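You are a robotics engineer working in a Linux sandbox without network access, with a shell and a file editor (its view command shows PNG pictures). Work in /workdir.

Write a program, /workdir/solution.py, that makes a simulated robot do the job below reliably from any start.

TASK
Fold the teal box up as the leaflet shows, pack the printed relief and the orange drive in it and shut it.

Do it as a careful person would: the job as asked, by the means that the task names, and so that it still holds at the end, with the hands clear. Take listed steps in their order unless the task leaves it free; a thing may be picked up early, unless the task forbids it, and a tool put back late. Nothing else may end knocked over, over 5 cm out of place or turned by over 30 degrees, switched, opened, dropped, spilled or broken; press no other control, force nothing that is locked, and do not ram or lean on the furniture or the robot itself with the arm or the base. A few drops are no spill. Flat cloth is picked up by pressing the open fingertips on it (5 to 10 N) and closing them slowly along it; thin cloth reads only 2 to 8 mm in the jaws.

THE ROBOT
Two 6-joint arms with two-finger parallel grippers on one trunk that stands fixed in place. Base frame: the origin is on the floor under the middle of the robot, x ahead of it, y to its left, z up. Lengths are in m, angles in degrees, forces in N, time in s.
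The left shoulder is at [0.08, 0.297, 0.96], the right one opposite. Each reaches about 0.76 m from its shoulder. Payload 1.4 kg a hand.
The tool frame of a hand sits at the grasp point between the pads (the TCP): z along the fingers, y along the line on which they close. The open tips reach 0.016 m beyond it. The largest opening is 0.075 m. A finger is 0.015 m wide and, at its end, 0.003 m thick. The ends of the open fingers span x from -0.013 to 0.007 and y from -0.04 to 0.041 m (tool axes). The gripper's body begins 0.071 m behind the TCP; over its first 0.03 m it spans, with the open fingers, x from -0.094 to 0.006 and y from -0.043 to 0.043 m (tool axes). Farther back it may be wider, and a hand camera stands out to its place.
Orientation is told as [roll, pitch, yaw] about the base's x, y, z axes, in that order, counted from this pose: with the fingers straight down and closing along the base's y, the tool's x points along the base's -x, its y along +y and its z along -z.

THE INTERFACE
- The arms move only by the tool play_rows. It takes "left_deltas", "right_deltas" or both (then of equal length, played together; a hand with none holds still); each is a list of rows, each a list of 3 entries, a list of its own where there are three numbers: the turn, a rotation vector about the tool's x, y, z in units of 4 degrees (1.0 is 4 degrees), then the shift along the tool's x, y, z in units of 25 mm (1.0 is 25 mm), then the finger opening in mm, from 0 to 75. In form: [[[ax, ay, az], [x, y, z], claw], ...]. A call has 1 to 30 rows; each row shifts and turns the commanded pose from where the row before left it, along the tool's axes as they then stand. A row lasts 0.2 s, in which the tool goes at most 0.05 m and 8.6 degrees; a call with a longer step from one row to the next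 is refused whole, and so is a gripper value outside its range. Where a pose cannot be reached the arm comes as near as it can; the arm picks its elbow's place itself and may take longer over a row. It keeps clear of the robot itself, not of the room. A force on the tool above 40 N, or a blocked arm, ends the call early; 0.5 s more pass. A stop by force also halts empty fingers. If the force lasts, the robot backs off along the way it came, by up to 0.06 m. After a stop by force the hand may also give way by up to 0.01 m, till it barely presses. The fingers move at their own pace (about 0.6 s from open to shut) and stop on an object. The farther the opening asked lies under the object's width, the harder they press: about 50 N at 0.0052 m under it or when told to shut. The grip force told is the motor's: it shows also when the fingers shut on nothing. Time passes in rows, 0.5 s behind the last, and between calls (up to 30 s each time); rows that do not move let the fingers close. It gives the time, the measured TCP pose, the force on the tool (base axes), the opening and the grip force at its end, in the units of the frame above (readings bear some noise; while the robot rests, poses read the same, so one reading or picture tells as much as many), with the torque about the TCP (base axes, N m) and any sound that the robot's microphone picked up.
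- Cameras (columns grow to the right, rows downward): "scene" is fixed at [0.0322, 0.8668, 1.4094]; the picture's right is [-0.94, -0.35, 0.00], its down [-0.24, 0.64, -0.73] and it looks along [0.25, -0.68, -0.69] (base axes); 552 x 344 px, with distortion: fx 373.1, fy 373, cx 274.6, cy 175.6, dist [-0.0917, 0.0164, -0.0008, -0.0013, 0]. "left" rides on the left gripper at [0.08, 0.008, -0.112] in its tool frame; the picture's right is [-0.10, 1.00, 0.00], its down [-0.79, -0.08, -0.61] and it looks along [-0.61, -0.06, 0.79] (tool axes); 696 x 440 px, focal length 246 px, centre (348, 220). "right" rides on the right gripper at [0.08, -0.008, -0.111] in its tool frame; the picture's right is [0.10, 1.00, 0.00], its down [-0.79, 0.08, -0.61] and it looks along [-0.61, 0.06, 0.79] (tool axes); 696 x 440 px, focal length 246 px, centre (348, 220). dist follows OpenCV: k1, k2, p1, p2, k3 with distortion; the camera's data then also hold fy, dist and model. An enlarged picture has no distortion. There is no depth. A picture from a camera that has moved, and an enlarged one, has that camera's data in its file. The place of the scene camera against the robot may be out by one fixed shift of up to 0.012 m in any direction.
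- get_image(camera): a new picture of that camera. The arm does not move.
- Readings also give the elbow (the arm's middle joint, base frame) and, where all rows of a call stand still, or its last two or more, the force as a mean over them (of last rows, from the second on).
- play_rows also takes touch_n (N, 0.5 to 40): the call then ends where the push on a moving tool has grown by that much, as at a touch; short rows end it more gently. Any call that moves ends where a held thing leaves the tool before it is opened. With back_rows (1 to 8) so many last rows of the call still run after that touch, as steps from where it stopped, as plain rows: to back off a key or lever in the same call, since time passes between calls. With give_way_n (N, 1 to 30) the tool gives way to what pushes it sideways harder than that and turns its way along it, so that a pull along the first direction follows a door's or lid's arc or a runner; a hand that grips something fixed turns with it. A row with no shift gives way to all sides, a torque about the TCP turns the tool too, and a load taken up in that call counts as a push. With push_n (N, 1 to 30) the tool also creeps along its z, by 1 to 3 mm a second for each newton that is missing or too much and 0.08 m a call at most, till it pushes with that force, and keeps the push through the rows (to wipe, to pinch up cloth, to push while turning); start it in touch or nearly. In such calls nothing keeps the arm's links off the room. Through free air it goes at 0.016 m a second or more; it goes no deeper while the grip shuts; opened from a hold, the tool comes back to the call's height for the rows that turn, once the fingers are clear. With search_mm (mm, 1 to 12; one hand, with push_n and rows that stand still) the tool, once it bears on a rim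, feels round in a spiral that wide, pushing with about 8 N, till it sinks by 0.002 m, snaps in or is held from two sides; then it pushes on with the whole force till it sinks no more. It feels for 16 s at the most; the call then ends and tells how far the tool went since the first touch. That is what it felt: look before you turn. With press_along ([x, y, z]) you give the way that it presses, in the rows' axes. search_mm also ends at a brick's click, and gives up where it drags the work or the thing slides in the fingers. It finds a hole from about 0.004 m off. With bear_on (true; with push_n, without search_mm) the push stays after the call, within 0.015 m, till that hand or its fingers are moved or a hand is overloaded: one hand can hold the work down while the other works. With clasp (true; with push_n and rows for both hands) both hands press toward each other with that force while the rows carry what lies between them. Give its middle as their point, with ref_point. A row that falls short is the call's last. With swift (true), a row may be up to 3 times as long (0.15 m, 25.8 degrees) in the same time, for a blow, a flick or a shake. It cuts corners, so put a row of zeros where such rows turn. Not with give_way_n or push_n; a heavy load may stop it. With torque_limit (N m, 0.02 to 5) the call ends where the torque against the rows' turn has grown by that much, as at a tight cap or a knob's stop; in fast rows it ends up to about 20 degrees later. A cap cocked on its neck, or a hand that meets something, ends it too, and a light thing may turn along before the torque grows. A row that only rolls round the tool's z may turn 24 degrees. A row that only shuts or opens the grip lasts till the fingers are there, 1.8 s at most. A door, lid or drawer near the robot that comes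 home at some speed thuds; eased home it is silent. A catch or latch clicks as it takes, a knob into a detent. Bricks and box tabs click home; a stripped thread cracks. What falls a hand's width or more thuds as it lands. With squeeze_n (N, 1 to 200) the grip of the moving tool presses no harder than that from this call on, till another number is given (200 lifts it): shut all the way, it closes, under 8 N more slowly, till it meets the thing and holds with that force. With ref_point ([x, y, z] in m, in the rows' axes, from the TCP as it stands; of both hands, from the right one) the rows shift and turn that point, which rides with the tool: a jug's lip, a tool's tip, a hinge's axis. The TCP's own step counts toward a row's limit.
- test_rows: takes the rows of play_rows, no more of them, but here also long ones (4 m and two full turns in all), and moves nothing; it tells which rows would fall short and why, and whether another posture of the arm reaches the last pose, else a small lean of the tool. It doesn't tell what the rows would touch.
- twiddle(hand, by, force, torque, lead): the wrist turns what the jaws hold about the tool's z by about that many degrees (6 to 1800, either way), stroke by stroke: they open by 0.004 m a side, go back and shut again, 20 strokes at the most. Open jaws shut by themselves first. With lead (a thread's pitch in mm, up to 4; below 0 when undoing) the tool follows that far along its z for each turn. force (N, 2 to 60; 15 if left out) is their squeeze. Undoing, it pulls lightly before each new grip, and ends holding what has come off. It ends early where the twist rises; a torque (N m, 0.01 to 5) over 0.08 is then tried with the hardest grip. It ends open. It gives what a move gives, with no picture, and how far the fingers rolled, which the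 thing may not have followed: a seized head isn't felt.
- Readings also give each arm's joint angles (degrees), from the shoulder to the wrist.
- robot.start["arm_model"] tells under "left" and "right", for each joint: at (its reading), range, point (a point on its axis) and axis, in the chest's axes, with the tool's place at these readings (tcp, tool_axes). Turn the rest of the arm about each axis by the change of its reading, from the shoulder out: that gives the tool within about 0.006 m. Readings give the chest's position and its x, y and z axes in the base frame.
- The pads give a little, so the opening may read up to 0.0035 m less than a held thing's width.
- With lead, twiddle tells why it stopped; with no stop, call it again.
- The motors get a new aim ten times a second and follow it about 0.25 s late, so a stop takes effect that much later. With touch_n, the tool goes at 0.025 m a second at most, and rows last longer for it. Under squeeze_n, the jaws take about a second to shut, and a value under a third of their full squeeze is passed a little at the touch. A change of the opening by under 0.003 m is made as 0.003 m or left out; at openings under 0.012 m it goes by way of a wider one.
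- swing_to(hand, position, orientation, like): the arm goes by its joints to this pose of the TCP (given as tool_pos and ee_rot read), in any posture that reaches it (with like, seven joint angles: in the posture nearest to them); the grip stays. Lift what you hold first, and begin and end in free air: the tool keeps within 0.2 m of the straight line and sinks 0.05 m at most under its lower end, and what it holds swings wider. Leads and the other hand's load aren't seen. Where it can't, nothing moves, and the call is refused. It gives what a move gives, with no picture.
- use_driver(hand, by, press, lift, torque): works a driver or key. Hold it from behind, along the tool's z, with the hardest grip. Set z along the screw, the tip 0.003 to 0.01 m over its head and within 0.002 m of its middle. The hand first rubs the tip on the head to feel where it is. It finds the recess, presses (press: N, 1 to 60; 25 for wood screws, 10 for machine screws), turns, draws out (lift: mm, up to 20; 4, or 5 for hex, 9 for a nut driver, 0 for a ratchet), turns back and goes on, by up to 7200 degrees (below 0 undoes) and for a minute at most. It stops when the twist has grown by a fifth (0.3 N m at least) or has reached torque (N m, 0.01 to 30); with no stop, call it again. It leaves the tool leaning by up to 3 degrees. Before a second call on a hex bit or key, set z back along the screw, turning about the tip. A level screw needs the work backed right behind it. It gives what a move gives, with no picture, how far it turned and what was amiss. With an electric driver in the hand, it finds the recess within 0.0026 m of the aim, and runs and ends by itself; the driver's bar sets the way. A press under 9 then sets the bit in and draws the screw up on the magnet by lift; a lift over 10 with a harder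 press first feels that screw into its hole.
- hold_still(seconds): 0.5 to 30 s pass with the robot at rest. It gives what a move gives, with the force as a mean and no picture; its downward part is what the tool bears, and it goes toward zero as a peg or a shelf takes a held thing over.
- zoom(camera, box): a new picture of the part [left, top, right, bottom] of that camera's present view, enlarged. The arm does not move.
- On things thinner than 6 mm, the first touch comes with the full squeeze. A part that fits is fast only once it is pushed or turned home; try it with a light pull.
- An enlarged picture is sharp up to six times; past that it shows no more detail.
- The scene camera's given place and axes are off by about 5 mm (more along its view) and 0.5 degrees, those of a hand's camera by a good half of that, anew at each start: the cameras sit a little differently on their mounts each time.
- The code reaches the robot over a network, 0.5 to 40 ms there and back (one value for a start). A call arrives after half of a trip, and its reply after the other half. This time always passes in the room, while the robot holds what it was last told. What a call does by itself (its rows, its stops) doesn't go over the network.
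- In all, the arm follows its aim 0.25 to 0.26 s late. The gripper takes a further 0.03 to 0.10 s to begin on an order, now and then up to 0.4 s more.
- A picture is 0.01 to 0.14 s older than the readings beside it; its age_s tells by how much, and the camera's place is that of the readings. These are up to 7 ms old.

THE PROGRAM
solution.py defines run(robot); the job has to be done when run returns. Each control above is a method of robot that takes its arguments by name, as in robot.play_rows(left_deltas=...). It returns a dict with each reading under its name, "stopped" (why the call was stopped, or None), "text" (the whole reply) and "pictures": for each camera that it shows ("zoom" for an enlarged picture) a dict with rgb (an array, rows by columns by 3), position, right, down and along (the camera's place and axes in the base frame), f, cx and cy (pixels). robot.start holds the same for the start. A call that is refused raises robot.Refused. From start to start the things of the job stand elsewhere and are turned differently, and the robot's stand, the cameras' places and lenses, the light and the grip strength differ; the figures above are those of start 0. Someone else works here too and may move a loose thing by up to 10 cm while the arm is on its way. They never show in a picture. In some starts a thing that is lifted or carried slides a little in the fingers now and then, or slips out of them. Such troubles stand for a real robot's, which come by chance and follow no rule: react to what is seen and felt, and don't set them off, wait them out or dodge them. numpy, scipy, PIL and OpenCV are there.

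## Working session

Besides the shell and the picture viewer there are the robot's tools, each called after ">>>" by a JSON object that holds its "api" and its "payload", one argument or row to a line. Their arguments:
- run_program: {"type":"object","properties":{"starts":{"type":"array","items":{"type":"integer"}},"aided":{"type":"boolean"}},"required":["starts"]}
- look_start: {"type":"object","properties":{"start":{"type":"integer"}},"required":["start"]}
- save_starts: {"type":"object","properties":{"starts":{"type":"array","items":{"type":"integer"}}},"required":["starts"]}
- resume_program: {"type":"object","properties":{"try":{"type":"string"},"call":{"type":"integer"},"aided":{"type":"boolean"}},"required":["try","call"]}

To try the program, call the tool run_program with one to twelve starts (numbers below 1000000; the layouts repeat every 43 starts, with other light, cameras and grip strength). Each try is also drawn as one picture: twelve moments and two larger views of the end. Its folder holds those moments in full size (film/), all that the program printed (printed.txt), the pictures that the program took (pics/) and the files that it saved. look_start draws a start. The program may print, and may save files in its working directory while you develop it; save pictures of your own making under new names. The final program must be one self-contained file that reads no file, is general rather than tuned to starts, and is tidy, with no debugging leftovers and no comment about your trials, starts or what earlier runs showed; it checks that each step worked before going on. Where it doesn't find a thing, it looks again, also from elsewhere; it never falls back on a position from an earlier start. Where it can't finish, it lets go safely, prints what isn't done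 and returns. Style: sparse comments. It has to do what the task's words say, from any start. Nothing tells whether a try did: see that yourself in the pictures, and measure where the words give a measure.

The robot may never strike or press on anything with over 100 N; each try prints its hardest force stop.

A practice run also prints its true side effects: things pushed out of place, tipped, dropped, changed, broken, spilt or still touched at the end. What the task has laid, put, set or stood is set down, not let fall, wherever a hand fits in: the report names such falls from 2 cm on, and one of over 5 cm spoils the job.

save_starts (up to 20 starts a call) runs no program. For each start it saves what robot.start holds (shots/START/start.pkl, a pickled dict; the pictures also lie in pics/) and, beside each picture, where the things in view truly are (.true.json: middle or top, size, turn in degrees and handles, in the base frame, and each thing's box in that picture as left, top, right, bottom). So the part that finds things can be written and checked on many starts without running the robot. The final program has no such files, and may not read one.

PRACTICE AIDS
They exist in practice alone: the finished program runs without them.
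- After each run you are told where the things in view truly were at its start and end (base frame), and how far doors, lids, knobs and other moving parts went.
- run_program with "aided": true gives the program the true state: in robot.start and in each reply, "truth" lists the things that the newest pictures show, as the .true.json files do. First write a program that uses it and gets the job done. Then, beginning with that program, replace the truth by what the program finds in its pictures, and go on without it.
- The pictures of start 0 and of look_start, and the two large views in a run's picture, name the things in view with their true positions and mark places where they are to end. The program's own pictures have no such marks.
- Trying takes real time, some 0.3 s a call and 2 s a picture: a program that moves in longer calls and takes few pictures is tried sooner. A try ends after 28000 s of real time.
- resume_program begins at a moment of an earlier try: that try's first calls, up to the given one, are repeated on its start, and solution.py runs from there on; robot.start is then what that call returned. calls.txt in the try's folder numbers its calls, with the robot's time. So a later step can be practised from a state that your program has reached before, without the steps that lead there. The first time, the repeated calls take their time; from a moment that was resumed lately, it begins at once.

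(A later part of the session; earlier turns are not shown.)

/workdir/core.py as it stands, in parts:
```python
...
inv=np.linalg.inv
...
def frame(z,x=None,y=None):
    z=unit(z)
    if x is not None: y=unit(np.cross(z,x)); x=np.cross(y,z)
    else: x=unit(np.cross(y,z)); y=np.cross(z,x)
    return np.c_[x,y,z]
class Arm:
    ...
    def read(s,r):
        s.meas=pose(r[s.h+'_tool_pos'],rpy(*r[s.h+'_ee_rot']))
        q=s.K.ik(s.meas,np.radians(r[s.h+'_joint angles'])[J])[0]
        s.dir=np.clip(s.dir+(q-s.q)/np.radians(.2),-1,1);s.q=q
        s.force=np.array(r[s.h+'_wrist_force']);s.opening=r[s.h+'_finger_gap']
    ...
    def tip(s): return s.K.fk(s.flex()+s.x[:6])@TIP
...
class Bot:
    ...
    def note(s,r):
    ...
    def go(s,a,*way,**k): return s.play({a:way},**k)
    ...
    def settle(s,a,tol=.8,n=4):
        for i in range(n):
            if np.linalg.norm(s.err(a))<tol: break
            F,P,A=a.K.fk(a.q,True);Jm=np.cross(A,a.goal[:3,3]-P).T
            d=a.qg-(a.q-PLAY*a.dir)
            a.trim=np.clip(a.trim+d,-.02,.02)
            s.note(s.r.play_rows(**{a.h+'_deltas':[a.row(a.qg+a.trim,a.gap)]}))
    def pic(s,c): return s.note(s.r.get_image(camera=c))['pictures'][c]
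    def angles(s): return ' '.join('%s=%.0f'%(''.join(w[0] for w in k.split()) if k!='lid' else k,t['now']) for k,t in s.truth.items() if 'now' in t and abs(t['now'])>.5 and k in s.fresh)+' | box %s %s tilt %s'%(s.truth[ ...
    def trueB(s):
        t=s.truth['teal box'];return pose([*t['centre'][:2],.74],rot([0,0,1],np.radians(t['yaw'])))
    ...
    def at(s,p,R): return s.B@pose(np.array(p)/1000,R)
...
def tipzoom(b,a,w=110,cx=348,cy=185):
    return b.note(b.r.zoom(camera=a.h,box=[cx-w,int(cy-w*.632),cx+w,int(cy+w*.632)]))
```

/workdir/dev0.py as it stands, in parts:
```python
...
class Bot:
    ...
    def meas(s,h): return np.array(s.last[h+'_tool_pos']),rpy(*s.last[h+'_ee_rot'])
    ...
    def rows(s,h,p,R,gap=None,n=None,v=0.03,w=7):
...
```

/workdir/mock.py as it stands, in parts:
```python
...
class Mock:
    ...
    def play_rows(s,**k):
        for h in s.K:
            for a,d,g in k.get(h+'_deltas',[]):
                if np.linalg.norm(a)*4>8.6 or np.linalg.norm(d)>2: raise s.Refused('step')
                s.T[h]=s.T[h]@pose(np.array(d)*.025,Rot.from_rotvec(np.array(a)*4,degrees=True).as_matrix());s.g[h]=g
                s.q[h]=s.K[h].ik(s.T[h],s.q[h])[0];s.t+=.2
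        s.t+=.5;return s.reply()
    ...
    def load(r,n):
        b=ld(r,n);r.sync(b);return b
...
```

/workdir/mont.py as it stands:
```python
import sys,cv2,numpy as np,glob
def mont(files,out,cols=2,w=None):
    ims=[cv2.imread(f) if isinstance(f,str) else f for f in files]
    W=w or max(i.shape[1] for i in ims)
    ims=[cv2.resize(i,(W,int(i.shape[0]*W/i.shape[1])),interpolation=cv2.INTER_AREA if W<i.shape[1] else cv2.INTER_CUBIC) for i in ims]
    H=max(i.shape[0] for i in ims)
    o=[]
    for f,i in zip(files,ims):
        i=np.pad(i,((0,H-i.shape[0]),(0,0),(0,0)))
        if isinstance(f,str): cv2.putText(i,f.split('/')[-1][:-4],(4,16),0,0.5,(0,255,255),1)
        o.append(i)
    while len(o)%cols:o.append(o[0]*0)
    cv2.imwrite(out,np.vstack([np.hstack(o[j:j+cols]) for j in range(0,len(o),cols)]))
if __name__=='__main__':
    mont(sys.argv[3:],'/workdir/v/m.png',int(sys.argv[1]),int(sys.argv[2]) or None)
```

```bash
cd /workdir; cat core.py; echo ------; cat solution.py
```

```text
import numpy as np, cv2, pickle
from scipy.spatial.transform import Rotation as Rot
from scipy.optimize import least_squares
from kin import *
import flatfit as ff
from flatfit import camT, proj, dT
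np.set_printoptions(linewidth=200,suppress=True,precision=1)
inv=np.linalg.inv
SAG=np.radians([0,.065,.08,.28,.35,0]); PLAY=np.radians([.14,.02,.02,.04,.07,.08]); LAG=np.radians([.13,.35,.3,.22,.2,.22])
TIP=pose([0,0,.016],np.eye(3))
def rv(R): return Rot.from_matrix(R).as_rotvec()
def lg(T): return np.r_[T[:3,3],rv(T[:3,:3])]
def mix(A,B,t): return pose(A[:3,3]+t*(B[:3,3]-A[:3,3]),A[:3,:3]@Rot.from_rotvec(t*rv(A[:3,:3].T@B[:3,:3])).as_matrix())
def unit(v): v=np.array(v,float); return v/np.linalg.norm(v)
def frame(z,x=None,y=None):
    z=unit(z)
    if x is not None: y=unit(np.cross(z,x)); x=np.cross(y,z)
    else: x=unit(np.cross(y,z)); y=np.cross(z,x)
    return np.c_[x,y,z]
class Arm:
    def __init__(s,start,h):
        s.h=h;s.K=Kin(start,h);s.x=np.zeros(12);s.dir=np.zeros(6);s.q=s.K.at.copy()
        s.read(start);s.cmd=s.meas.copy();s.gap=min(75.,1000*start[h+'_finger_gap'])
        s.mount=inv(s.meas)@camT(start['pictures'][h]);s.goal=s.tip();s.qg=s.q.copy()
    def read(s,r):
        s.meas=pose(r[s.h+'_tool_pos'],rpy(*r[s.h+'_ee_rot']))
        q=s.K.ik(s.meas,np.radians(r[s.h+'_joint angles'])[J])[0]
        s.dir=np.clip(s.dir+(q-s.q)/np.radians(.2),-1,1);s.q=q
        s.force=np.array(r[s.h+'_wrist_force']);s.opening=r[s.h+'_finger_gap']
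    def grav(s,q):
        T,P,A=s.K.fk(q,True)
        c=np.vstack([(P[1:5]+P[2:6])/2,P[5]+T[:3,2]*0.04]);m=np.array([1.3,.9,.45,.35,.7])
        mc=np.cumsum((c*m[:,None])[::-1],0)[::-1];mm=np.cumsum(m[::-1])[::-1]
        arm=mc-mm[:,None]*P[1:]
        return np.r_[0,(np.cross(arm,[0,0,-9.81])*A[1:]).sum(1)]
    def flex(s): return s.q+SAG*s.grav(s.q)-PLAY*s.dir
    def tip(s): return s.K.fk(s.flex()+s.x[:6])@TIP
    def cam(s,q=None,x=None):
        x=s.x if x is None else x
        return s.K.fk((s.flex() if q is None else q)+x[:6])@s.mount@dT(x[6:])
    def joints(s,T,q0=None):
        q,e=s.K.ik(T@inv(TIP),(s.qg if q0 is None else q0))
        q=q-s.x[:6]-SAG*s.grav(q)
        return q,e,np.degrees(np.minimum(q-s.K.rng[:,0],s.K.rng[:,1]-q).min())
    def row(s,q,gap):
        T=s.K.fk(np.clip(q,s.K.rng[:,0],s.K.rng[:,1]));d=inv(s.cmd)@T;s.cmd=T
        return [(np.degrees(rv(d[:3,:3]))/4).tolist(),(d[:3,3]/.025).tolist(),float(np.clip(gap,0,75))]
class Bot:
    def __init__(s,robot):
        s.r=robot;s.L=Arm(robot.start,'left');s.R=Arm(robot.start,'right');s.arms=[s.L,s.R];s.truth={};s.obs=[];s.note(robot.start);s.n=0
    def note(s,r):
        if 'left_tool_pos' in r:
            for a in s.arms: a.read(r)
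            s.clock=r['clock']
        for t in r.get('truth',[]): s.truth[t['name'].replace('teal box ','')]=t
        s.fresh=[t['name'].replace('teal box ','') for t in r.get('truth',[])]
        if r.get('stopped'): print('STOP',r['stopped'])
        for k in r:
            if 'sound' in k or 'heard' in k: print('SOUND',k,r[k])
        s.last=r;s.n=getattr(s,'n',0)+1
        return r
    def steps(s,a,way,v,w):
        out=[];T0,g0=a.goal,a.gap
        for T in way:
            g=g0
            if isinstance(T,tuple): T,g=T
            n=max(1,int(np.ceil(max(np.linalg.norm(T[:3,3]-T0[:3,3])/v,np.degrees(np.linalg.norm(rv(T0[:3,:3].T@T[:3,:3])))/w)-1e-6)))
            out+=[(mix(T0,T,(i+1)/n),g0+(g-g0)*(i+1)/n) for i in range(n)];T0,g0=T,g
        return out
    def play(s,ways,v=.03,w=7,lead=1.,**k):
        st={a:s.steps(a,way,v,w) for a,way in ways.items()};n=max(map(len,st.values()))
        rows={}
        for a,S in st.items():
            S=S+[S[-1]]*(n-len(S));rows[a]=[]
            for T,g in S:
                q,e,m=a.joints(T)
                if e>.002 or m<0: print('REACH',a.h,T[:3,3]*1000,'%.4f %.1f'%(e,m),np.degrees(q))
                if np.abs(q-a.qg).max()>1e-5: a.trim=lead*(LAG+PLAY)*np.tanh((q-a.qg)/np.radians(.15))
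                a.qg=q;a.goal=T;a.gap=g
                rows[a].append(a.row(q+getattr(a,'trim',0),g))
        for i in range(0,n,30):
            r=s.note(s.r.play_rows(**{a.h+'_deltas':R[i:i+30] for a,R in rows.items()},**k))
        return r
    def go(s,a,*way,**k): return s.play({a:way},**k)
    def err(s,a): return (a.tip()[:3,3]-a.goal[:3,3])*1000
    def settle(s,a,tol=.8,n=4):
        for i in range(n):
            if np.linalg.norm(s.err(a))<tol: break
            F,P,A=a.K.fk(a.q,True);Jm=np.cross(A,a.goal[:3,3]-P).T
            d=a.qg-(a.q-PLAY*a.dir)
            a.trim=np.clip(a.trim+d,-.02,.02)
            s.note(s.r.play_rows(**{a.h+'_deltas':[a.row(a.qg+a.trim,a.gap)]}))
    def pic(s,c): return s.note(s.r.get_image(camera=c))['pictures'][c]
    def angles(s): return ' '.join('%s=%.0f'%(''.join(w[0] for w in k.split()) if k!='lid' else k,t['now']) for k,t in s.truth.items() if 'now' in t and abs(t['now'])>.5 and k in s.fresh)+' | box %s %s tilt %s'%(s.truth['teal box']['centre'],s.truth['teal box']['yaw'],s.truth['teal box']['tilt'])
    def trueB(s):
        t=s.truth['teal box'];return pose([*t['centre'][:2],.74],rot([0,0,1],np.radians(t['yaw'])))
    def see(s,a):
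        p=s.pic(a.h);f=ff.fit(p,inv(s.B)@a.cam())
        if f: s.obs.append((a,a.flex(),f));s.solve()
        return p,f
    def solve(s):
        def res(x):
            B=s.B@dT(np.r_[x[24:27],0,0,x[27]]);R=[]
            for a,q,f in s.obs:
                i=12*s.arms.index(a)
                R.append(np.linalg.cholesky(f['H']).T@lg(inv(f['T'])@inv(B)@a.cam(q,x[i:i+12]))/np.sqrt(f['n'])/.25)
            sd=np.r_[np.radians([1,1,1,2.5,2.5,2.5]),.002,.002,.003,[.004]*3]
            return np.r_[np.ravel(R),x[:12]/sd,x[12:24]/sd,(B[2,3]-.74)/.002]
        o=least_squares(res,np.r_[s.L.x,s.R.x,0,0,0,0],method='lm' if len(s.obs)>0 else 'trf');x=o.x
        s.L.x,s.R.x=x[:12],x[12:24];s.B=s.B@dT(np.r_[x[24:27],0,0,x[27]]);s.rms=np.sqrt((o.fun[:-25]**2).sum()/len(s.obs))*.25
        for a in s.arms: a.goal=a.K.fk(a.qg+a.x[:6]+SAG*a.grav(a.qg))@TIP
    def at(s,p,R): return s.B@pose(np.array(p)/1000,R)
    def loc(s,a): return (inv(s.B)@a.tip())[:3,3]*1000
    def calibrate(s,a):
        c=s.B[:3,3];sg=1 if a is s.L else -1
        for dp,(r,p,y) in (([-.12,0,.16],(0,0,-60)),([-.08,0,.10],(-25,-15,-20)),([-.05,0,.15],(0,0,0)),([-.08,0,.10],(25,-15,20)),([-.12,0,.12],(0,-10,60))):
            P=c+dp+[0,sg*.02,0];az=np.degrees(np.arctan2(P[1]-sg*.3,P[0]-.06))
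            R=rot([0,0,1],np.radians(az))@rpy(r,p,y)
            for i in range(30):
                q,e,m=a.joints(pose(P,R),a.K.at)
                if e<1e-3 and m>8 and q[2]>.5: break
                P=P-.01*np.array([np.cos(np.radians(az)),np.sin(np.radians(az)),0])
            s.go(a,pose(P,R),v=.04,w=7);p,f=s.see(a)
        print(a.h,'rms %.2f'%s.rms,np.degrees(a.x[:6]),a.x[6:9]*1000,'B',lg(inv(s.trueB())@s.B)[[0,1,2,5]]*[1000,1000,1000,57.3])
    def park(s,a): s.go(a,pose([.27,.42 if a is s.L else -.36,.93],rpy(0,0,0)),v=.04,w=7)
    def shot(s,p,w=46):
        c=s.r.start['pictures']['scene'] if not hasattr(s,'scene') else s.scene;s.scene=c
        x,y=proj(c,camT(c),np.array([p]))[0]
        x=np.clip(x,w,552-w);y=np.clip(y,w*.62,344-w*.62)
        return s.note(s.r.zoom(camera='scene',box=[int(x-w),int(y-w*.62),int(x+w),int(y+w*.62)]))
    def dump(s,name):
        r=s.r;s.scene=getattr(s,'scene',None) or r.start['pictures']['scene'];s.r=None;pickle.dump(s,open('/workdir/st/'+name+'.pkl','wb'));s.r=r;print('dump',name,'after call',s.n)
def load(robot,name):
    s=pickle.load(open('/workdir/st/'+name+'.pkl','rb'));s.r=robot;return s
def tipzoom(b,a,w=110,cx=348,cy=185):
    return b.note(b.r.zoom(camera=a.h,box=[cx-w,int(cy-w*.632),cx+w,int(cy+w*.632)]))
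------
import sys; sys.path.insert(0,'/workdir')
from core import *
def run(robot):
    b=load(robot,'cal13');L,R=b.L,b.R
    b.pic('scene');T0=b.trueB();B0=b.B
    def sync(): b.B=b.trueB()@inv(T0)@B0
    def st(): return '%s %s gap %.1f %.1f'%(b.loc(L),L.force,L.opening*1000,b.last['left_grip_force'])+' '+b.angles()
    Rp=frame([0,0,-1],x=[0,1,0])
    b.go(L,(b.at([0,30,60],Rp),75),b.at([0,30,10],Rp),b.at([0,30,-5],Rp));print(st())
    b.B=pose([.36,.14,b.B[2,3]],np.eye(3))
    b.go(L,b.at([0,30,-5],Rp),v=.01);print(st())
    b.go(L,b.at([0,30,40],Rp));sync();b.pic('scene')
    b.dump('drag13')
    for sg in(1,-1):
        def P(u,z,phi,gap):
            t=np.radians(phi);Rf=frame([sg*np.sin(t),0,-np.cos(t)],x=[0,1,0])
            return b.at([sg*(u+gap/2*np.cos(t)),0,z+gap/2*np.sin(t)],Rf)
        sync()
        b.go(L,(P(53,60,-3,75),75),P(53,10,-3,75));b.settle(L)
        b.go(L,P(53,-28,-3,75),v=.015);print(st())
        L.gap=0
        b.go(L,*[P(53,-28,-3,68)]*4,squeeze_n=12);print(st())
        g=60;d=g-42;u=b.loc(L)[0]*sg-g/2;way=[]
        for th in (10,20,30,40,50):
            a=np.radians(th);x,z=d+42*np.cos(a),42*np.sin(a)-3
            way.append(P(u,-28,np.degrees(np.arctan2(z,x)),np.hypot(x,z)))
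        b.go(L,*way,w=7.5);print(st())
        b.go(L,(P(u+5,15,15,75),75),P(65,10,-3,75));print(st());sync()
        b.go(L,P(68,-12,-3,75));print(st())
        for g in (60,45,35,25,15):
            L.gap=g-3;b.go(L,P(70,-12,-2,g),P(70,-12,-2,g),squeeze_n=20);print(g,st())
        b.go(L,(L.goal,75),L.goal,L.goal,P(60,70,0,75));print(st())
    b.pic('scene')
```

```bash
cd /workdir; cat kin.py; echo ------; cat flatfit.py; echo -----; cat mock.py
```

```text
import numpy as np
from scipy.spatial.transform import Rotation as Rot
R0=np.diag([-1.,1,-1])
def rpy(r,p,y): return Rot.from_euler('xyz',[r,p,y],degrees=True).as_matrix()@R0
def pose(p,R):
    T=np.eye(4);T[:3,:3]=R;T[:3,3]=p;return T
def rot(axis,a):
    x,y,z=axis;K=np.array([[0,-z,y],[z,0,-x],[-y,x,0]])
    return np.eye(3)+np.sin(a)*K+(1-np.cos(a))*K@K
J=[0,1,3,4,5,6]
class Kin:
    def __init__(s,start,h):
        m=start['arm_model'][h];C=np.array(start['chest axes']).T;c=np.array(start['chest position'])
        s.at=np.radians(m['at'])[J];s.rng=np.radians(m['range'])[J]
        s.pt=np.array(m['point'])[J]@C.T+c
        a=np.array(m['axis'])[J]@C.T;s.ax=a/np.linalg.norm(a,axis=1)[:,None]
        s.T=pose(C@m['tcp']+c,Rot.from_matrix(C@np.array(m['tool_axes']).T).as_matrix())
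    def fk(s,q,full=False):
        R=np.eye(3);t=np.zeros(3);P=[];A=[]
        for i in range(6):
            P.append(R@s.pt[i]+t);A.append(R@s.ax[i])
            Ri=rot(s.ax[i],q[i]-s.at[i]);t=t+R@(s.pt[i]-Ri@s.pt[i]);R=R@Ri
        T=pose(t,R)@s.T
        return (T,np.array(P),np.array(A)) if full else T
    def ik(s,T,q):
        q=q.copy()
        for it in range(60):
            F,P,A=s.fk(q,True)
            e=np.r_[T[:3,3]-F[:3,3],0.2*Rot.from_matrix(T[:3,:3]@F[:3,:3].T).as_rotvec()]
            if np.linalg.norm(e)<1e-5: break
            Jm=np.vstack([np.cross(A,F[:3,3]-P).T,0.2*A.T])
            d=np.linalg.solve(Jm.T@Jm+1e-5*np.eye(6),Jm.T@e)
            q=np.clip(q+d*min(1,0.4/np.abs(d).max()),s.rng[:,0],s.rng[:,1])
        return q,np.linalg.norm(e)
------
import numpy as np, cv2
from kin import *
from scipy.ndimage import map_coordinates
HALF=[(0,-176.6),(27.5,-176.6),(29,-179.5),(60,-179.5),(61.5,-176.6),(75.4,-176.6),(78.4,-129.5),(82.2,-129.5),(84,-129.5),(84,-138.4),(112,-138.4),(121.6,-121),(121.6,-83.2),(123.3,-83.2),(123.3,83.2),(121.6,83.2),(121.6,113),(112,132.4),(84,132.4),(84,129.7),(77.1,129.7),(77.1,135),(86,138),(97,148),(105,160),(110.6,172),(110.6,270),(77.1,283),(77.1,291),(71,292),(60,324.5),(0,324.5)]
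OUT=np.array(HALF+[(-u,v) for u,v in HALF[-2:0:-1]])/1000
def samples(step=0.004):
    P=[];D=[]
    for a,b in zip(OUT,np.roll(OUT,-1,0)):
        L=np.linalg.norm(b-a)
        if L<0.0095: continue
        for t in np.arange(0.003,L-0.002,step):
            P.append([*(a+(b-a)*t/L),0.003]);D.append([*((b-a)/L),0])
    return np.array(P),np.array(D)
SP,SD=samples()
def camT(p): return pose(p['position'],Rot.from_matrix(np.array([p['right'],p['down'],p['along']]).T).as_matrix())
def proj(p,T,P):
    X=(P-T[:3,3])@T[:3,:3]
    z=np.maximum(X[:,2],1e-3);x=X[:,0]/z;y=X[:,1]/z
    if 'dist' in p:
        k1,k2,p1,p2,k3=p['dist'];r=np.minimum(x*x+y*y,2);g=1+r*(k1+r*(k2+r*k3))
        x,y=x*g+2*p1*x*y+p2*(r+2*x*x),y*g+p1*(r+2*y*y)+2*p2*x*y
    return np.c_[x*p['f']+p['cx']-.5,y*p.get('fy',p['f'])+p['cy']-.5]
def feat(rgb):
    a=rgb.astype('f4');r,g,b=a[...,0],a[...,1],a[...,2]
    teal=(g-r)/(g+r+20)
    return teal,(r-b)/(r+b+20),0.5*(g+b)-0.72*r
def match(p,F,T,P,D,rng):
    a=proj(p,T,P);t=proj(p,T,P+D*1e-3)-a;t/=np.linalg.norm(t,axis=1)[:,None]
    n=np.c_[t[:,1],-t[:,0]]
    o=proj(p,T,P+np.cross(D,[0,0,1])*1e-3)-a
    n*=np.sign((o*n).sum(1))[:,None]
    s=np.arange(-rng-3,rng+3.01,0.5)
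    X=a[:,None]+s[None,:,None]*n[:,None]
    g=lambda im:map_coordinates(im,[X[...,1],X[...,0]],order=1,cval=np.nan)
    te,wd,f=g(F[0]),g(F[1]),g(F[2])
    k=6
    ok=(te[:,:-2*k]>0.12)&(wd[:,2*k:]>0.1)
    gr=np.nan_to_num(f[:,k-1:-k-1]-f[:,k+1:-k+1 or None])*ok
    i=gr.argmax(1);good=(gr.max(1)>1)&(i>0)&(i<gr.shape[1]-1)
    off=np.zeros(len(P))
    for j in np.where(good)[0]:
        seg=f[j,i[j]:i[j]+2*k+1];hi=seg[:2].mean();lo=seg[-2:].mean()
        if not hi-lo>8: good[j]=False;continue
        off[j]=s[i[j]]-.25+0.5*np.clip((seg-lo)/(hi-lo),-.2,1.2).sum()
    return a+off[:,None]*n,n,good
def dT(x): return pose(x[:3],Rot.from_rotvec(x[3:]).as_matrix())
def fit(p,T,P=SP,D=SD,ranges=(30,20,12,8,4,3,2,2)):
    F=feat(p['rgb'])
    for rng in ranges:
        m,n,g=match(p,F,T,P,D,rng)
        if g.sum()<20: return None
        for it in range(3):
            res=lambda x:((proj(p,T@dT(x),P[g])-m[g])*n[g]).sum(1)
            r=res(np.zeros(6));Jm=np.array([(res(e*1e-5)-r)/1e-5 for e in np.eye(6)]).T
            w=1/(1+(r/(0.25*rng))**2)
            H=Jm.T@(Jm*w[:,None])
            pr=np.diag([1e4]*3+[1e3]*3)*(rng/4)**2
            T=T@dT(-np.linalg.solve(H+pr,Jm.T@(w*r)))
    return dict(T=T,n=g.sum(),rms=np.sqrt((w*r*r).sum()/w.sum()),H=H,P=P[g],m=m[g],nn=n[g],r=r,idx=np.where(g)[0])
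def draw(p,T,col=(0,0,255),im=None):
    if im is None: im=p['rgb'][:,:,::-1].copy()
    cv2.polylines(im,[(proj(p,T,np.c_[OUT,0*OUT[:,0]+.003])*16).astype('i4')],True,col,1,cv2.LINE_AA,4);return im
-----
import pickle,json,sys,numpy as np
from kin import *
class Mock:
    class Refused(Exception): pass
    def __init__(s,st):
        s.start=pickle.load(open(f'/workdir/shots/{st}/start.pkl','rb'));T={}
        for c in ('scene','left','right'):
            for t in json.load(open(f'/workdir/shots/{st}/pics/000_{c}.true.json'))['things']: T[t['name']]=t
        s.start['truth']=list(T.values());s.K={h:Kin(s.start,h) for h in('left','right')};s.q={h:s.K[h].at for h in s.K}
        s.T={h:pose(s.start[h+'_tool_pos'],rpy(*s.start[h+'_ee_rot'])) for h in s.K};s.g={h:75 for h in s.K};s.t=0;s.hist=[]
    def sync(s,b):
        for a in b.arms: s.T[a.h]=a.cmd.copy();s.q[a.h]=a.q.copy();s.g[a.h]=a.gap
    def reply(s):
        r=dict(stopped=None,text='',clock=s.t,truth=s.start['truth'],pictures={})
        for h in s.K:
            T=s.K[h].fk(s.q[h]);q=np.insert(np.degrees(s.q[h]),2,0)
            r.update({h+'_tool_pos':T[:3,3],h+'_ee_rot':Rot.from_matrix(T[:3,:3]@R0).as_euler('xyz',degrees=True),h+'_joint angles':q,h+'_wrist_force':[0,0,0],h+'_torque':[0,0,0],h+'_finger_gap':s.g[h]/1000,h+'_grip_force':0})
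        return r
    def play_rows(s,**k):
        for h in s.K:
            for a,d,g in k.get(h+'_deltas',[]):
                if np.linalg.norm(a)*4>8.6 or np.linalg.norm(d)>2: raise s.Refused('step')
                s.T[h]=s.T[h]@pose(np.array(d)*.025,Rot.from_rotvec(np.array(a)*4,degrees=True).as_matrix());s.g[h]=g
                s.q[h]=s.K[h].ik(s.T[h],s.q[h])[0];s.t+=.2
        s.t+=.5;return s.reply()
    def hold_still(s,seconds): return s.reply()
    def get_image(s,camera): return dict(pictures={camera:dict(s.start['pictures'][camera],rgb=s.start['pictures'][camera]['rgb']*0)},truth=s.start['truth'])
    def zoom(s,camera,box): return dict(pictures={'zoom':s.start['pictures'][camera]},truth=s.start['truth'])
if __name__=='__main__':
    import core,runpy
    TB=core.Bot.trueB;m=Mock(int(sys.argv[1]));core.Bot.dump=lambda s,n:None;core.Bot.rms=0
    core.Bot.trueB=lambda s:s.B if hasattr(s,"B") else TB(s)
    ld=core.load
    def load(r,n):
        b=ld(r,n);r.sync(b);return b
    core.load=load
    runpy.run_path('solution.py')['run'](m);print('time',m.t)
```

>>> {"api": "resume_program", "payload": {
  "try": "runs/012_start13",
  "call": 24,
  "aided": true
}}

```text
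start 13: the program ran to its end; ended at 77 s after 38 calls; force stops 1, the hardest at 40 N; side effects: none; picture: runs/017_start13/film.png
truly, at the start (base frame, m): teal box middle [0.419, 0.055, 0.741], turned -10.0 degrees; printed relief middle [0.403, -0.168, 0.752], turned 171.0 degrees; teal box inside top [0.419, 0.056, 0.743], turned -10.0 degrees; orange drive middle [0.538, -0.239, 0.749], turned 114.0 degrees; teal box left side middle [0.317, 0.073, 0.741], turned to 0.0 degrees (shut 90.0, open 0.0); teal box left back ear middle [0.337, 0.179, 0.741], turned to 0.0 degrees (shut 90.0, open 0.0); teal box left front ear middle [0.298, -0.035, 0.741], turned to -0.0 degrees (shut 90.0, open 0.0); teal box back wall middle [0.438, 0.161, 0.741], turned to -0.0 degrees (shut 90.0, open 0.0); teal box front wall middle [0.399, -0.052, 0.741], turned to -0.0 degrees (shut 90.0, open 0.0); teal box wall top middle [0.395, -0.076, 0.741], turned to 0.0 degrees (shut 90.0, open 0.0); teal box inner wall middle [0.39, -0.1, 0.741], turned to 0.0 degrees (shut 90.0, open 0.0); teal box right side middle [0.52, 0.036, 0.741], turned to 0.0 degrees (shut 90.0, open 0.0); teal box left lid wing middle [0.365, 0.282, 0.741], turned to 0.0 degrees (shut 90.0, open 0.0); teal box right back ear middle [0.539, 0.142, 0.741], turned to 0.0 degrees (shut 90.0, open 0.0); teal box lid middle [0.457, 0.262, 0.741], turned to 0.0 degrees (shut 90.0, open 0.0); teal box right front ear middle [0.5, -0.072, 0.741], turned to -0.0 degrees (shut 90.0, open 0.0)
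truly, at the end (base frame, m): teal box middle [0.353, 0.117, 0.742], turned -18.0 degrees; printed relief middle [0.403, -0.168, 0.752], turned 171.0 degrees; teal box inside top [0.353, 0.119, 0.743], turned -18.0 degrees; orange drive middle [0.538, -0.239, 0.749], turned 114.0 degrees; teal box left side middle [0.255, 0.15, 0.744], turned to 6.8 degrees (shut 90.0, open 0.0); teal box left front ear middle [0.221, 0.045, 0.744], turned to 0.2 degrees (shut 90.0, open 0.0); teal box left back ear middle [0.289, 0.252, 0.744], turned to 0.2 degrees (shut 90.0, open 0.0); teal box front wall middle [0.319, 0.014, 0.742], turned to 0.2 degrees (shut 90.0, open 0.0); teal box back wall middle [0.387, 0.22, 0.741], turned to -0.0 degrees (shut 90.0, open 0.0); teal box wall top middle [0.311, -0.009, 0.742], turned to 0.0 degrees (shut 90.0, open 0.0); teal box inner wall middle [0.303, -0.032, 0.742], turned to 0.0 degrees (shut 90.0, open 0.0); teal box right side middle [0.451, 0.085, 0.742], turned to 0.0 degrees (shut 90.0, open 0.0); teal box right front ear middle [0.416, -0.02, 0.742], turned to 0.2 degrees (shut 90.0, open 0.0); teal box right back ear middle [0.484, 0.187, 0.742], turned to 0.4 degrees (shut 90.0, open 0.0); teal box left lid wing middle [0.331, 0.35, 0.742], turned to 0.0 degrees (shut 90.0, open 0.0); teal box lid middle [0.419, 0.318, 0.741], turned to 0.0 degrees (shut 90.0, open 0.0)
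truly, parts that move: teal box left side turns from 90 (shut) to 0 (open) degrees: 0 at the start, 0 to 6.8 on the way, 6.8 at the end; teal box left back ear turns from 90 (shut) to 0 (open) degrees: 0 at the start, 0 to 0.2 on the way, 0.2 at the end; teal box left front ear turns from 90 (shut) to 0 (open) degrees: -0 at the start, -0 to 0.2 on the way, 0.2 at the end; teal box back wall turns from 90 (shut) to 0 (open) degrees: -0 at the start, -0 to 0.2 on the way, -0 at the end; teal box front wall turns from 90 (shut) to 0 (open) degrees: -0 at the start, -0 to 0.3 on the way, 0.2 at the end; teal box wall top turns from 90 (shut) to 0 (open) degrees: 0 at the start, 0 to 0 on the way, 0 at the end; teal box inner wall turns from 90 (shut) to 0 (open) degrees: 0 at the start, 0 to 0 on the way, 0 at the end; teal box right side turns from 90 (shut) to 0 (open) degrees: 0 at the start, 0 to 2.7 on the way, 0 at the end
t 0
[16.7 16.3  4.3] [ 1.6 -3.   4.9] gap 74.9 0.2  | box [0.381, 0.109, 0.741] -14.0 tilt 0
dump drag13 after call 29
[92.1 -0.8 -2.1] [-1.8  1.  10.3] gap 74.9 0.1  | box [0.379, 0.11, 0.741] -14.0 tilt 0
[94.3 -1.  -1. ] [-2.1  0.   9.4] gap 60.4 4.4 rs=3 | box [0.379, 0.11, 0.741] -14.0 tilt 0
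[101.   -3.   12.1] [-4.   0.4  9.3] gap 37.2 0.0 rs=1 | box [0.393, 0.104, 0.741] -14.0 tilt 0
[101.7  -0.7   8.3] [-3.   2.6  0.9] gap 75.0 0.1 rs=1 | box [0.389, 0.106, 0.741] -14.0 tilt 0
STOP stopped in row 1 (left hand): the force on the tool passed its limit at 40 N (the readings are from after the stop); the commanded pose is now the measured one
[99.8  0.2  0.5] [-0.3  0.  -0.1] gap 75.0 0.1 rs=1 | box [0.389, 0.106, 0.741] -14.0 tilt 0
60 [95.5  1.9  0.4] [-2.9  1.1  0.1] gap 60.0 0.2 rs=1 | box [0.389, 0.106, 0.741] -14.0 tilt 0
45 [89.3 -0.2  1.1] [ 1.6 -1.2 -0.2] gap 45.0 0.1 rs=1 | box [0.376, 0.111, 0.742] -16.0 tilt 0
35 [81.5 -0.4  1.3] [-1.5  0.5  0.3] gap 33.3 0.1  | box [0.363, 0.114, 0.742] -17.0 tilt 0
25 [78.8 -1.6  1.4] [ 1.  -0.6 -0.1] gap 24.1 0.4  | box [0.356, 0.116, 0.742] -18.0 tilt 0
15 [70.2 -0.3  2. ] [-2.1  0.8  0.3] gap 12.2 0.0  | box [0.354, 0.118, 0.742] -18.0 tilt 0
[92.6 -3.4 87.9] [ 2.1 -2.5 -0.6] gap 75.0 0.0  | box [0.354, 0.118, 0.742] -18.0 tilt 0
[-96.8   2.5  -0.7] [-3.8  0.2 12. ] gap 74.7 0.1  | box [0.354, 0.118, 0.741] -18.0 tilt 0
[-91.5   1.5   0.2] [-3.2 -0.1 10.6] gap 58.9 11.9  | box [0.353, 0.118, 0.741] -18.0 tilt 0
[-88.7   2.2  16.9] [0.  0.5 0.2] gap 43.1 0.0 ls=7 | box [0.353, 0.117, 0.741] -18.0 tilt 0
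STOP stopped in row 6 (left hand): the arm was blocked (arm near the robot's body); the commanded pose is now the measured one
[-108.2    0.4   39.1] [-0.6  0.4 -0.4] gap 75.0 0.1 ls=7 | box [0.353, 0.117, 0.742] -18.0 tilt 0
[-110.7    2.5   31. ] [-1.5  0.7  0.1] gap 75.0 0.1 ls=7 | box [0.353, 0.117, 0.742] -18.0 tilt 0
60 [-102.5   -1.4   30.9] [ 1.  -0.3 -0.5] gap 63.1 0.0 ls=7 | box [0.353, 0.117, 0.742] -18.0 tilt 0
45 [-94.5  -0.2  29.9] [ 0.4 -0.6 -0.8] gap 45.0 0.1 ls=7 | box [0.353, 0.117, 0.742] -18.0 tilt 0
35 [-89.8  -1.1  29.9] [-1.1  0.7  0. ] gap 33.1 0.1 ls=7 | box [0.353, 0.117, 0.742] -18.0 tilt 0
25 [-84.2  -1.2  28.7] [-1.4  0.6 -0.2] gap 21.1 0.0 ls=7 | box [0.353, 0.117, 0.742] -18.0 tilt 0
15 [-80.   -0.5  28.4] [0.  0.7 0.5] gap 12.0 0.0 ls=7 | box [0.353, 0.117, 0.742] -18.0 tilt 0
[-82.5  -2.1 111.1] [ 0.8  0.7 -0.1] gap 74.9 0.0 ls=7 | box [0.353, 0.117, 0.742] -18.0 tilt 0
```

View /workdir/runs/017_start13/film.png

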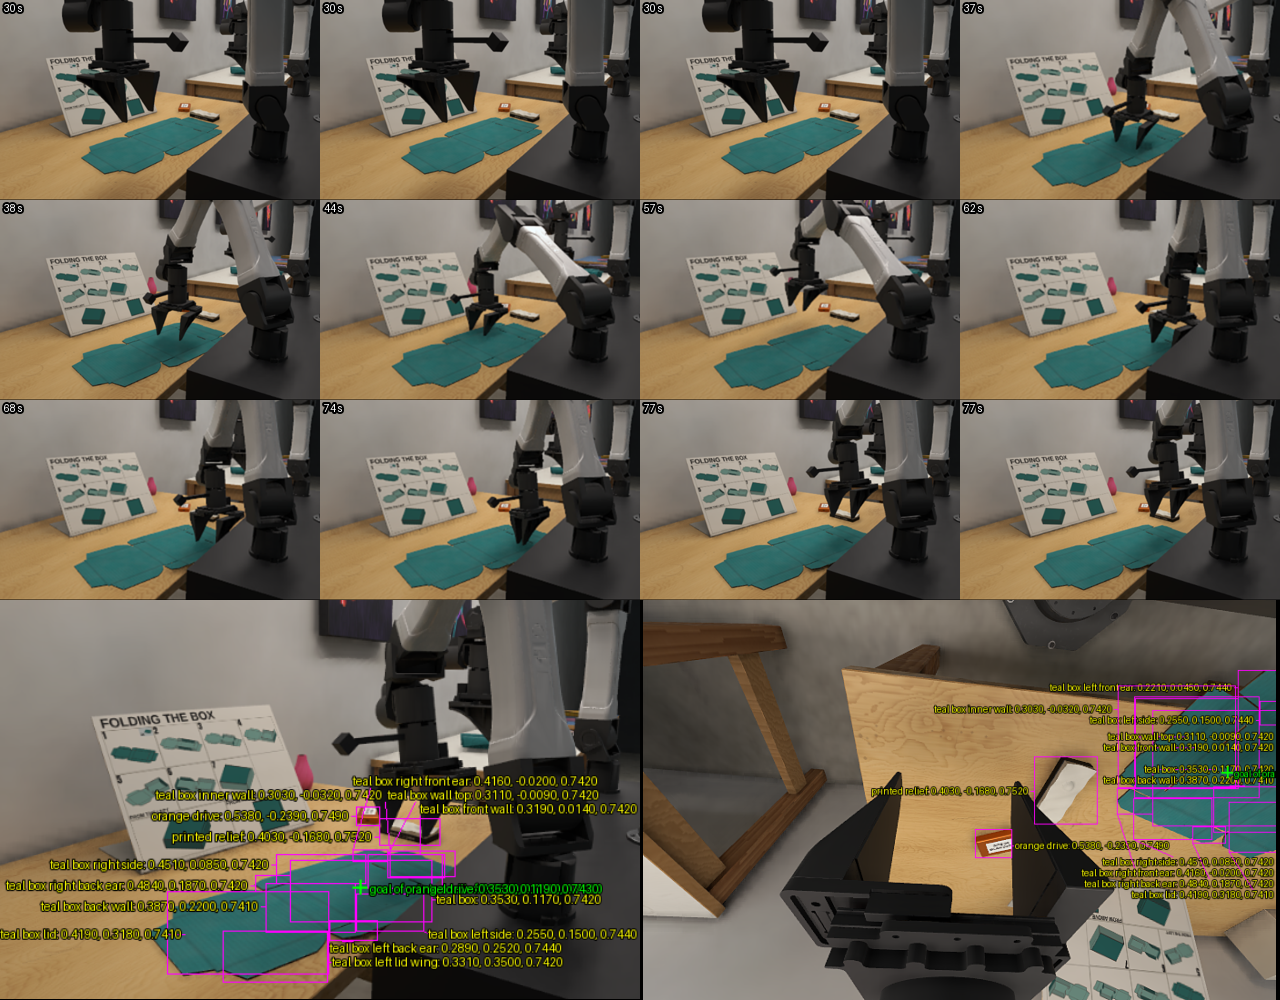

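```bash
cd /workdir; cat runs/017_start13/calls.txt | tail -45 | cut -c1-220; ls runs/017_start13 runs/017_start13/film
```

```text
18 21.9 s get_image
19 23.8 s play_rows
20 23.9 s get_image
21 26.0 s play_rows
22 26.0 s get_image
23 30.2 s play_rows
24 30.2 s get_image
25 30.2 s get_image
26 34.4 s play_rows
27 37.3 s play_rows
28 38.3 s play_rows
29 38.3 s get_image
30 40.3 s play_rows
31 41.0 s play_rows
32 41.7 s play_rows
33 42.5 s play_rows
34 43.2 s play_rows
35 44.3 s play_rows
36 45.6 s play_rows
37 47.3 s play_rows
38 49.0 s play_rows
39 49.9 s play_rows
40 51.1 s play_rows
41 52.0 s play_rows
42 52.9 s play_rows
43 53.9 s play_rows
44 54.8 s play_rows
45 56.9 s play_rows
46 59.4 s play_rows
47 60.3 s play_rows
48 61.0 s play_rows
49 61.9 s play_rows
50 62.7 s play_rows
51 63.9 s play_rows
52 65.2 s play_rows
53 66.7 s play_rows
54 68.4 s play_rows
55 69.3 s play_rows
56 70.2 s play_rows
57 71.4 s play_rows
58 72.5 s play_rows
59 74.0 s play_rows
60 74.9 s play_rows
61 77.0 s play_rows
62 77.0 s get_image
runs/017_start13:
calls.txt
film
film.png
pics
printed.txt
solution.py

runs/017_start13/film:
00_30s.png
01_30s.png
02_30s.png
03_37s.png
04_38s.png
05_44s.png
06_57s.png
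07_62s.png
08_68s.png
09_74s.png
10_77s.png
11_77s.png
```

```bash
cd /workdir; python3 - <<'E'
s=open('core.py').read()
s=s.replace("""        if r.get('stopped'): print('STOP',r['stopped'])
""","""        if r.get('stopped'):
            print('STOP',r['stopped'][:130])
            for a in getattr(s,'moving',[]): a.cmd=a.meas.copy();a.goal=a.tip();a.qg=a.q.copy()
""")
s=s.replace("""        for i in range(0,n,30):
            r=s.note(s.r.play_rows(**{a.h+'_deltas':R[i:i+30] for a,R in rows.items()},**k))
""","""        s.moving=list(rows)
        for i in range(0,n,30):
            r=s.note(s.r.play_rows(**{a.h+'_deltas':R[i:i+30] for a,R in rows.items()},**k))
            if r.get('stopped'): break
""")
open('core.py','w').write(s)
E
cat > solution.py <<'E'
import sys; sys.path.insert(0,'/workdir')
from core import *
def run(robot):
    b=load(robot,'drag13');L,R=b.L,b.R
    b.pic('scene');T0=b.trueB();B0=b.B
    def sync(): b.B=b.trueB()@inv(T0)@B0
    def st():
        T=inv(b.B)@L.tip();y=T[:3,1]*np.sign(T[0,1]);g=L.opening*1000;p=T[:3,3]*1000
        return 'in %s out %s roll %.1f F %s gap %.1f %.1f '%((p-y*g/2)[[0,2]],(p+y*g/2)[[0,2]],np.degrees(np.arcsin(y[2])),L.force,g,b.last['left_grip_force'])+b.angles()[:-7]
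    for sg in(1,):
        def P(u,z,phi,gap):
            t=np.radians(phi);Rf=frame([sg*np.sin(t),0,-np.cos(t)],x=[0,1,0])
            return b.at([sg*(u+gap/2*np.cos(t)),0,z+gap/2*np.sin(t)],Rf)
        b.go(L,(P(54,60,-3,75),75),P(54,10,-3,75));b.settle(L)
        b.go(L,P(54,-8,-4,75),v=.008);print(st())
        b.go(L,(P(54,-8,-4,75),65),L.goal,L.goal);print(st());tipzoom(b,L)
        b.go(L,P(54,-45,-4,75),v=.01);print(st())
        L.gap=0
        b.go(L,*[P(54,-45,-4,75)]*6,squeeze_n=20);print(st());tipzoom(b,L)
        g=L.opening*1000;u=54+(75-g)/2;d=g-42
        for th in (5,10,15,20,25,30,35,40,50):
            a=np.radians(th);x,z=d+42*np.cos(a),42*np.sin(a)-3
            b.go(L,P(u,-45,np.degrees(np.arctan2(z,x)),np.hypot(x,z)));print(th,st())
            if th in(15,25,35): tipzoom(b,L)
            if L.opening<.03: break
E
python3 mock.py 13 | tail -3 | cut -c1-200
```

```text
REACH left [462.6  77.9 696.1] 0.1755 -0.3 [ 45.   92.7 121.6 -88.3 121.6 -90.3]
REACH left [462.6  77.9 696.3] 0.2499 -0.3 [ 44.8  98.6 123.1 -88.3 121.3 -94.2]
REACH left [462.6  77.9 696.5] 0.3708 -0.2 [ 44.5 102.4 136.2 -88.2 120.3 -97.9]Traceback (most recent call last):
  File "/workdir/mock.py", line 37, in <module>
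    runpy.run_path('solution.py')['run'](m);print('time',m.t)
    ~~~~~~~~~~~~~~~~~~~~~~~~~~~~~~~~~~~~^^^
  File "solution.py", line 23, in run
    b.go(L,P(u,-45,np.degrees(np.arctan2(z,x)),np.hypot(x,z)));print(th,st())
    ~~~~^^^^^^^^^^^^^^^^^^^^^^^^^^^^^^^^^^^^^^^^^^^^^^^^^^^^^^
  File "/workdir/core.py", line 88, in go
    def go(s,a,*way,**k): return s.play({a:way},**k)
                                 ~~~~~~^^^^^^^^^^^^^
  File "/workdir/core.py", line 85, in play
    r=s.note(s.r.play_rows(**{a.h+'_deltas':R[i:i+30] for a,R in rows.items()},**k))
             ~~~~~~~~~~~~~^^^^^^^^^^^^^^^^^^^^^^^^^^^^^^^^^^^^^^^^^^^^^^^^^^^^^^^^^
  File "/workdir/mock.py", line 22, in play_rows
    if np.linalg.norm(a)*4>8.6 or np.linalg.norm(d)>2: raise s.Refused('step')
                                                       ^^^^^^^^^^^^^^^^^^^^^^^
Mock.Refused: step
```

>>> {"api": "resume_program", "payload": {
  "try": "runs/017_start13",
  "call": 29,
  "aided": true
}}

```text
start 13: the program ran to its end; ended at 59 s after 20 calls; force stops 0; side effects: scan box right side is still touched; picture: runs/018_start13/film.png
truly, at the start (base frame, m): teal box middle [0.419, 0.055, 0.741], turned -10.0 degrees; printed relief middle [0.403, -0.168, 0.752], turned 171.0 degrees; teal box inside top [0.419, 0.056, 0.743], turned -10.0 degrees; orange drive middle [0.538, -0.239, 0.749], turned 114.0 degrees; teal box left side middle [0.317, 0.073, 0.741], turned to 0.0 degrees (shut 90.0, open 0.0); teal box left back ear middle [0.337, 0.179, 0.741], turned to 0.0 degrees (shut 90.0, open 0.0); teal box left front ear middle [0.298, -0.035, 0.741], turned to -0.0 degrees (shut 90.0, open 0.0); teal box back wall middle [0.438, 0.161, 0.741], turned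 to -0.0 degrees (shut 90.0, open 0.0); teal box front wall middle [0.399, -0.052, 0.741], turned to -0.0 degrees (shut 90.0, open 0.0); teal box wall top middle [0.395, -0.076, 0.741], turned to 0.0 degrees (shut 90.0, open 0.0); teal box inner wall middle [0.39, -0.1, 0.741], turned to 0.0 degrees (shut 90.0, open 0.0); teal box right side middle [0.52, 0.036, 0.741], turned to 0.0 degrees (shut 90.0, open 0.0); teal box left lid wing middle [0.365, 0.282, 0.741], turned to 0.0 degrees (shut 90.0, open 0.0); teal box right back ear middle [0.539, 0.142, 0.741], turned to 0.0 degrees (shut 90.0, open 0.0); teal box lid middle [0.457, 0.262, 0.741], turned to 0.0 degrees (shut 90.0, open 0.0); teal box right front ear middle [0.5, -0.072, 0.741], turned to -0.0 degrees (shut 90.0, open 0.0)
truly, at the end (base frame, m): teal box middle [0.403, 0.1, 0.742], turned -14.0 degrees; printed relief middle [0.403, -0.168, 0.752], turned 171.0 degrees; teal box inside top [0.403, 0.102, 0.743], turned -14.0 degrees; orange drive middle [0.538, -0.239, 0.749], turned 114.0 degrees; teal box right side middle [0.502, 0.076, 0.746], turned to 12.0 degrees (shut 90.0, open 0.0); teal box right front ear middle [0.476, -0.031, 0.746], turned to 0.0 degrees (shut 90.0, open 0.0); teal box right back ear middle [0.528, 0.181, 0.746], turned to 0.1 degrees (shut 90.0, open 0.0); teal box front wall middle [0.377, -0.005, 0.742], turned to 0.3 degrees (shut 90.0, open 0.0); teal box back wall middle [0.429, 0.206, 0.742], turned to 0.1 degrees (shut 90.0, open 0.0); teal box wall top middle [0.371, -0.029, 0.742], turned to 0.0 degrees (shut 90.0, open 0.0); teal box inner wall middle [0.365, -0.053, 0.742], turned to 0.0 degrees (shut 90.0, open 0.0); teal box left side middle [0.303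, 0.125, 0.742], turned to 0.1 degrees (shut 90.0, open 0.0); teal box left front ear middle [0.276, 0.018, 0.742], turned to 0.0 degrees (shut 90.0, open 0.0); teal box left back ear middle [0.328, 0.23, 0.742], turned to 0.1 degrees (shut 90.0, open 0.0); teal box right lid wing middle [0.545, 0.286, 0.742], turned to 0.0 degrees (shut 90.0, open 0.0); teal box lid middle [0.453, 0.306, 0.742], turned to -0.0 degrees (shut 90.0, open 0.0)
truly, parts that move: teal box left side turns from 90 (shut) to 0 (open) degrees: 0 at the start, 0 to 0.1 on the way, 0.1 at the end; teal box left back ear turns from 90 (shut) to 0 (open) degrees: 0 at the start, 0 to 0.1 on the way, 0.1 at the end; teal box left front ear turns from 90 (shut) to 0 (open) degrees: -0 at the start, -0 to -0 on the way, 0 at the end; teal box back wall turns from 90 (shut) to 0 (open) degrees: -0 at the start, -0 to 0.1 on the way, 0.1 at the end; teal box front wall turns from 90 (shut) to 0 (open) degrees: -0 at the start, -0 to 0.3 on the way, 0.3 at the end; teal box wall top turns from 90 (shut) to 0 (open) degrees: 0 at the start, 0 to 0 on the way, 0 at the end; teal box inner wall turns from 90 (shut) to 0 (open) degrees: 0 at the start, 0 to 0 on the way, 0 at the end; teal box right side turns from 90 (shut) to 0 (open) degrees: 0 at the start, 0 to 37.5 on the way, 12 at the end
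in [56.9  1.4] out [131.7  -2.7] roll -3.1 F [-2.5 -0.2  5.6] gap 74.9 0.0  | box [0.38, 0.109, 0.741] -14.0
in [63.3  0.6] out [128.   -2.7] roll -2.9 F [-0.2  0.6  4.2] gap 64.8 0.1  | box [0.381, 0.109, 0.741] -14.0
in [64.  -1.6] out [128.1  -5. ] roll -3.1 F [-7.4  2.9 17. ] gap 64.2 0.1  | box [0.381, 0.109, 0.741] -14.0
in [85.9 -1.6] out [126.8  -2.5] roll -1.2 F [-1.  -0.7 14.1] gap 40.9 16.8 rs=3 | box [0.382, 0.108, 0.741] -14.0
5 in [88.2 -0.8] out [127.1   2.2] roll 4.4 F [-1.8 -1.  14.2] gap 39.0 17.2 rs=8 | box [0.382, 0.108, 0.741] -14.0
10 in [88.5 -0.7] out [126.9   5.7] roll 9.5 F [-1.2 -1.3 17.3] gap 39.0 17.0 rs=14 | box [0.382, 0.108, 0.741] -14.0
15 in [88.5 -0.4] out [126.2   9.7] roll 15.1 F [-2.  -0.8 17. ] gap 39.0 17.1 rs=19 | box [0.382, 0.108, 0.741] -14.0
20 in [88.6 -0.3] out [124.9  13.4] roll 20.6 F [-3.7 -0.5 19. ] gap 38.8 16.9 rs=24 | box [0.382, 0.108, 0.741] -14.0
25 in [89.  -0.2] out [123.8  17. ] roll 26.2 F [-6.9  0.3 19.8] gap 38.8 16.6 rs=30 | box [0.382, 0.109, 0.741] -14.0
30 in [101.4   0.1] out [133.4  22. ] roll 34.3 F [-5.   1.4 13.5] gap 38.8 15.8 rs=38 | box [0.395, 0.104, 0.741] -14.0
35 in [113.1   0.7] out [124.4  10.5] roll 40.7 F [-3.3  1.  10.9] gap 15.0 0.0 rs=12 | box [0.403, 0.1, 0.742] -14.0
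```

```bash
cd /workdir; ls runs/018_start13/pics; python3 mont.py 3 520 runs/018_start13/pics/*zoom*.png
```

```text
038_scene.json
038_scene.png
039_scene.json
039_scene.png
046_zoom.json
046_zoom.png
050_zoom.json
050_zoom.png
054_zoom.json
054_zoom.png
057_zoom.json
057_zoom.png
061_zoom.json
061_zoom.png
```

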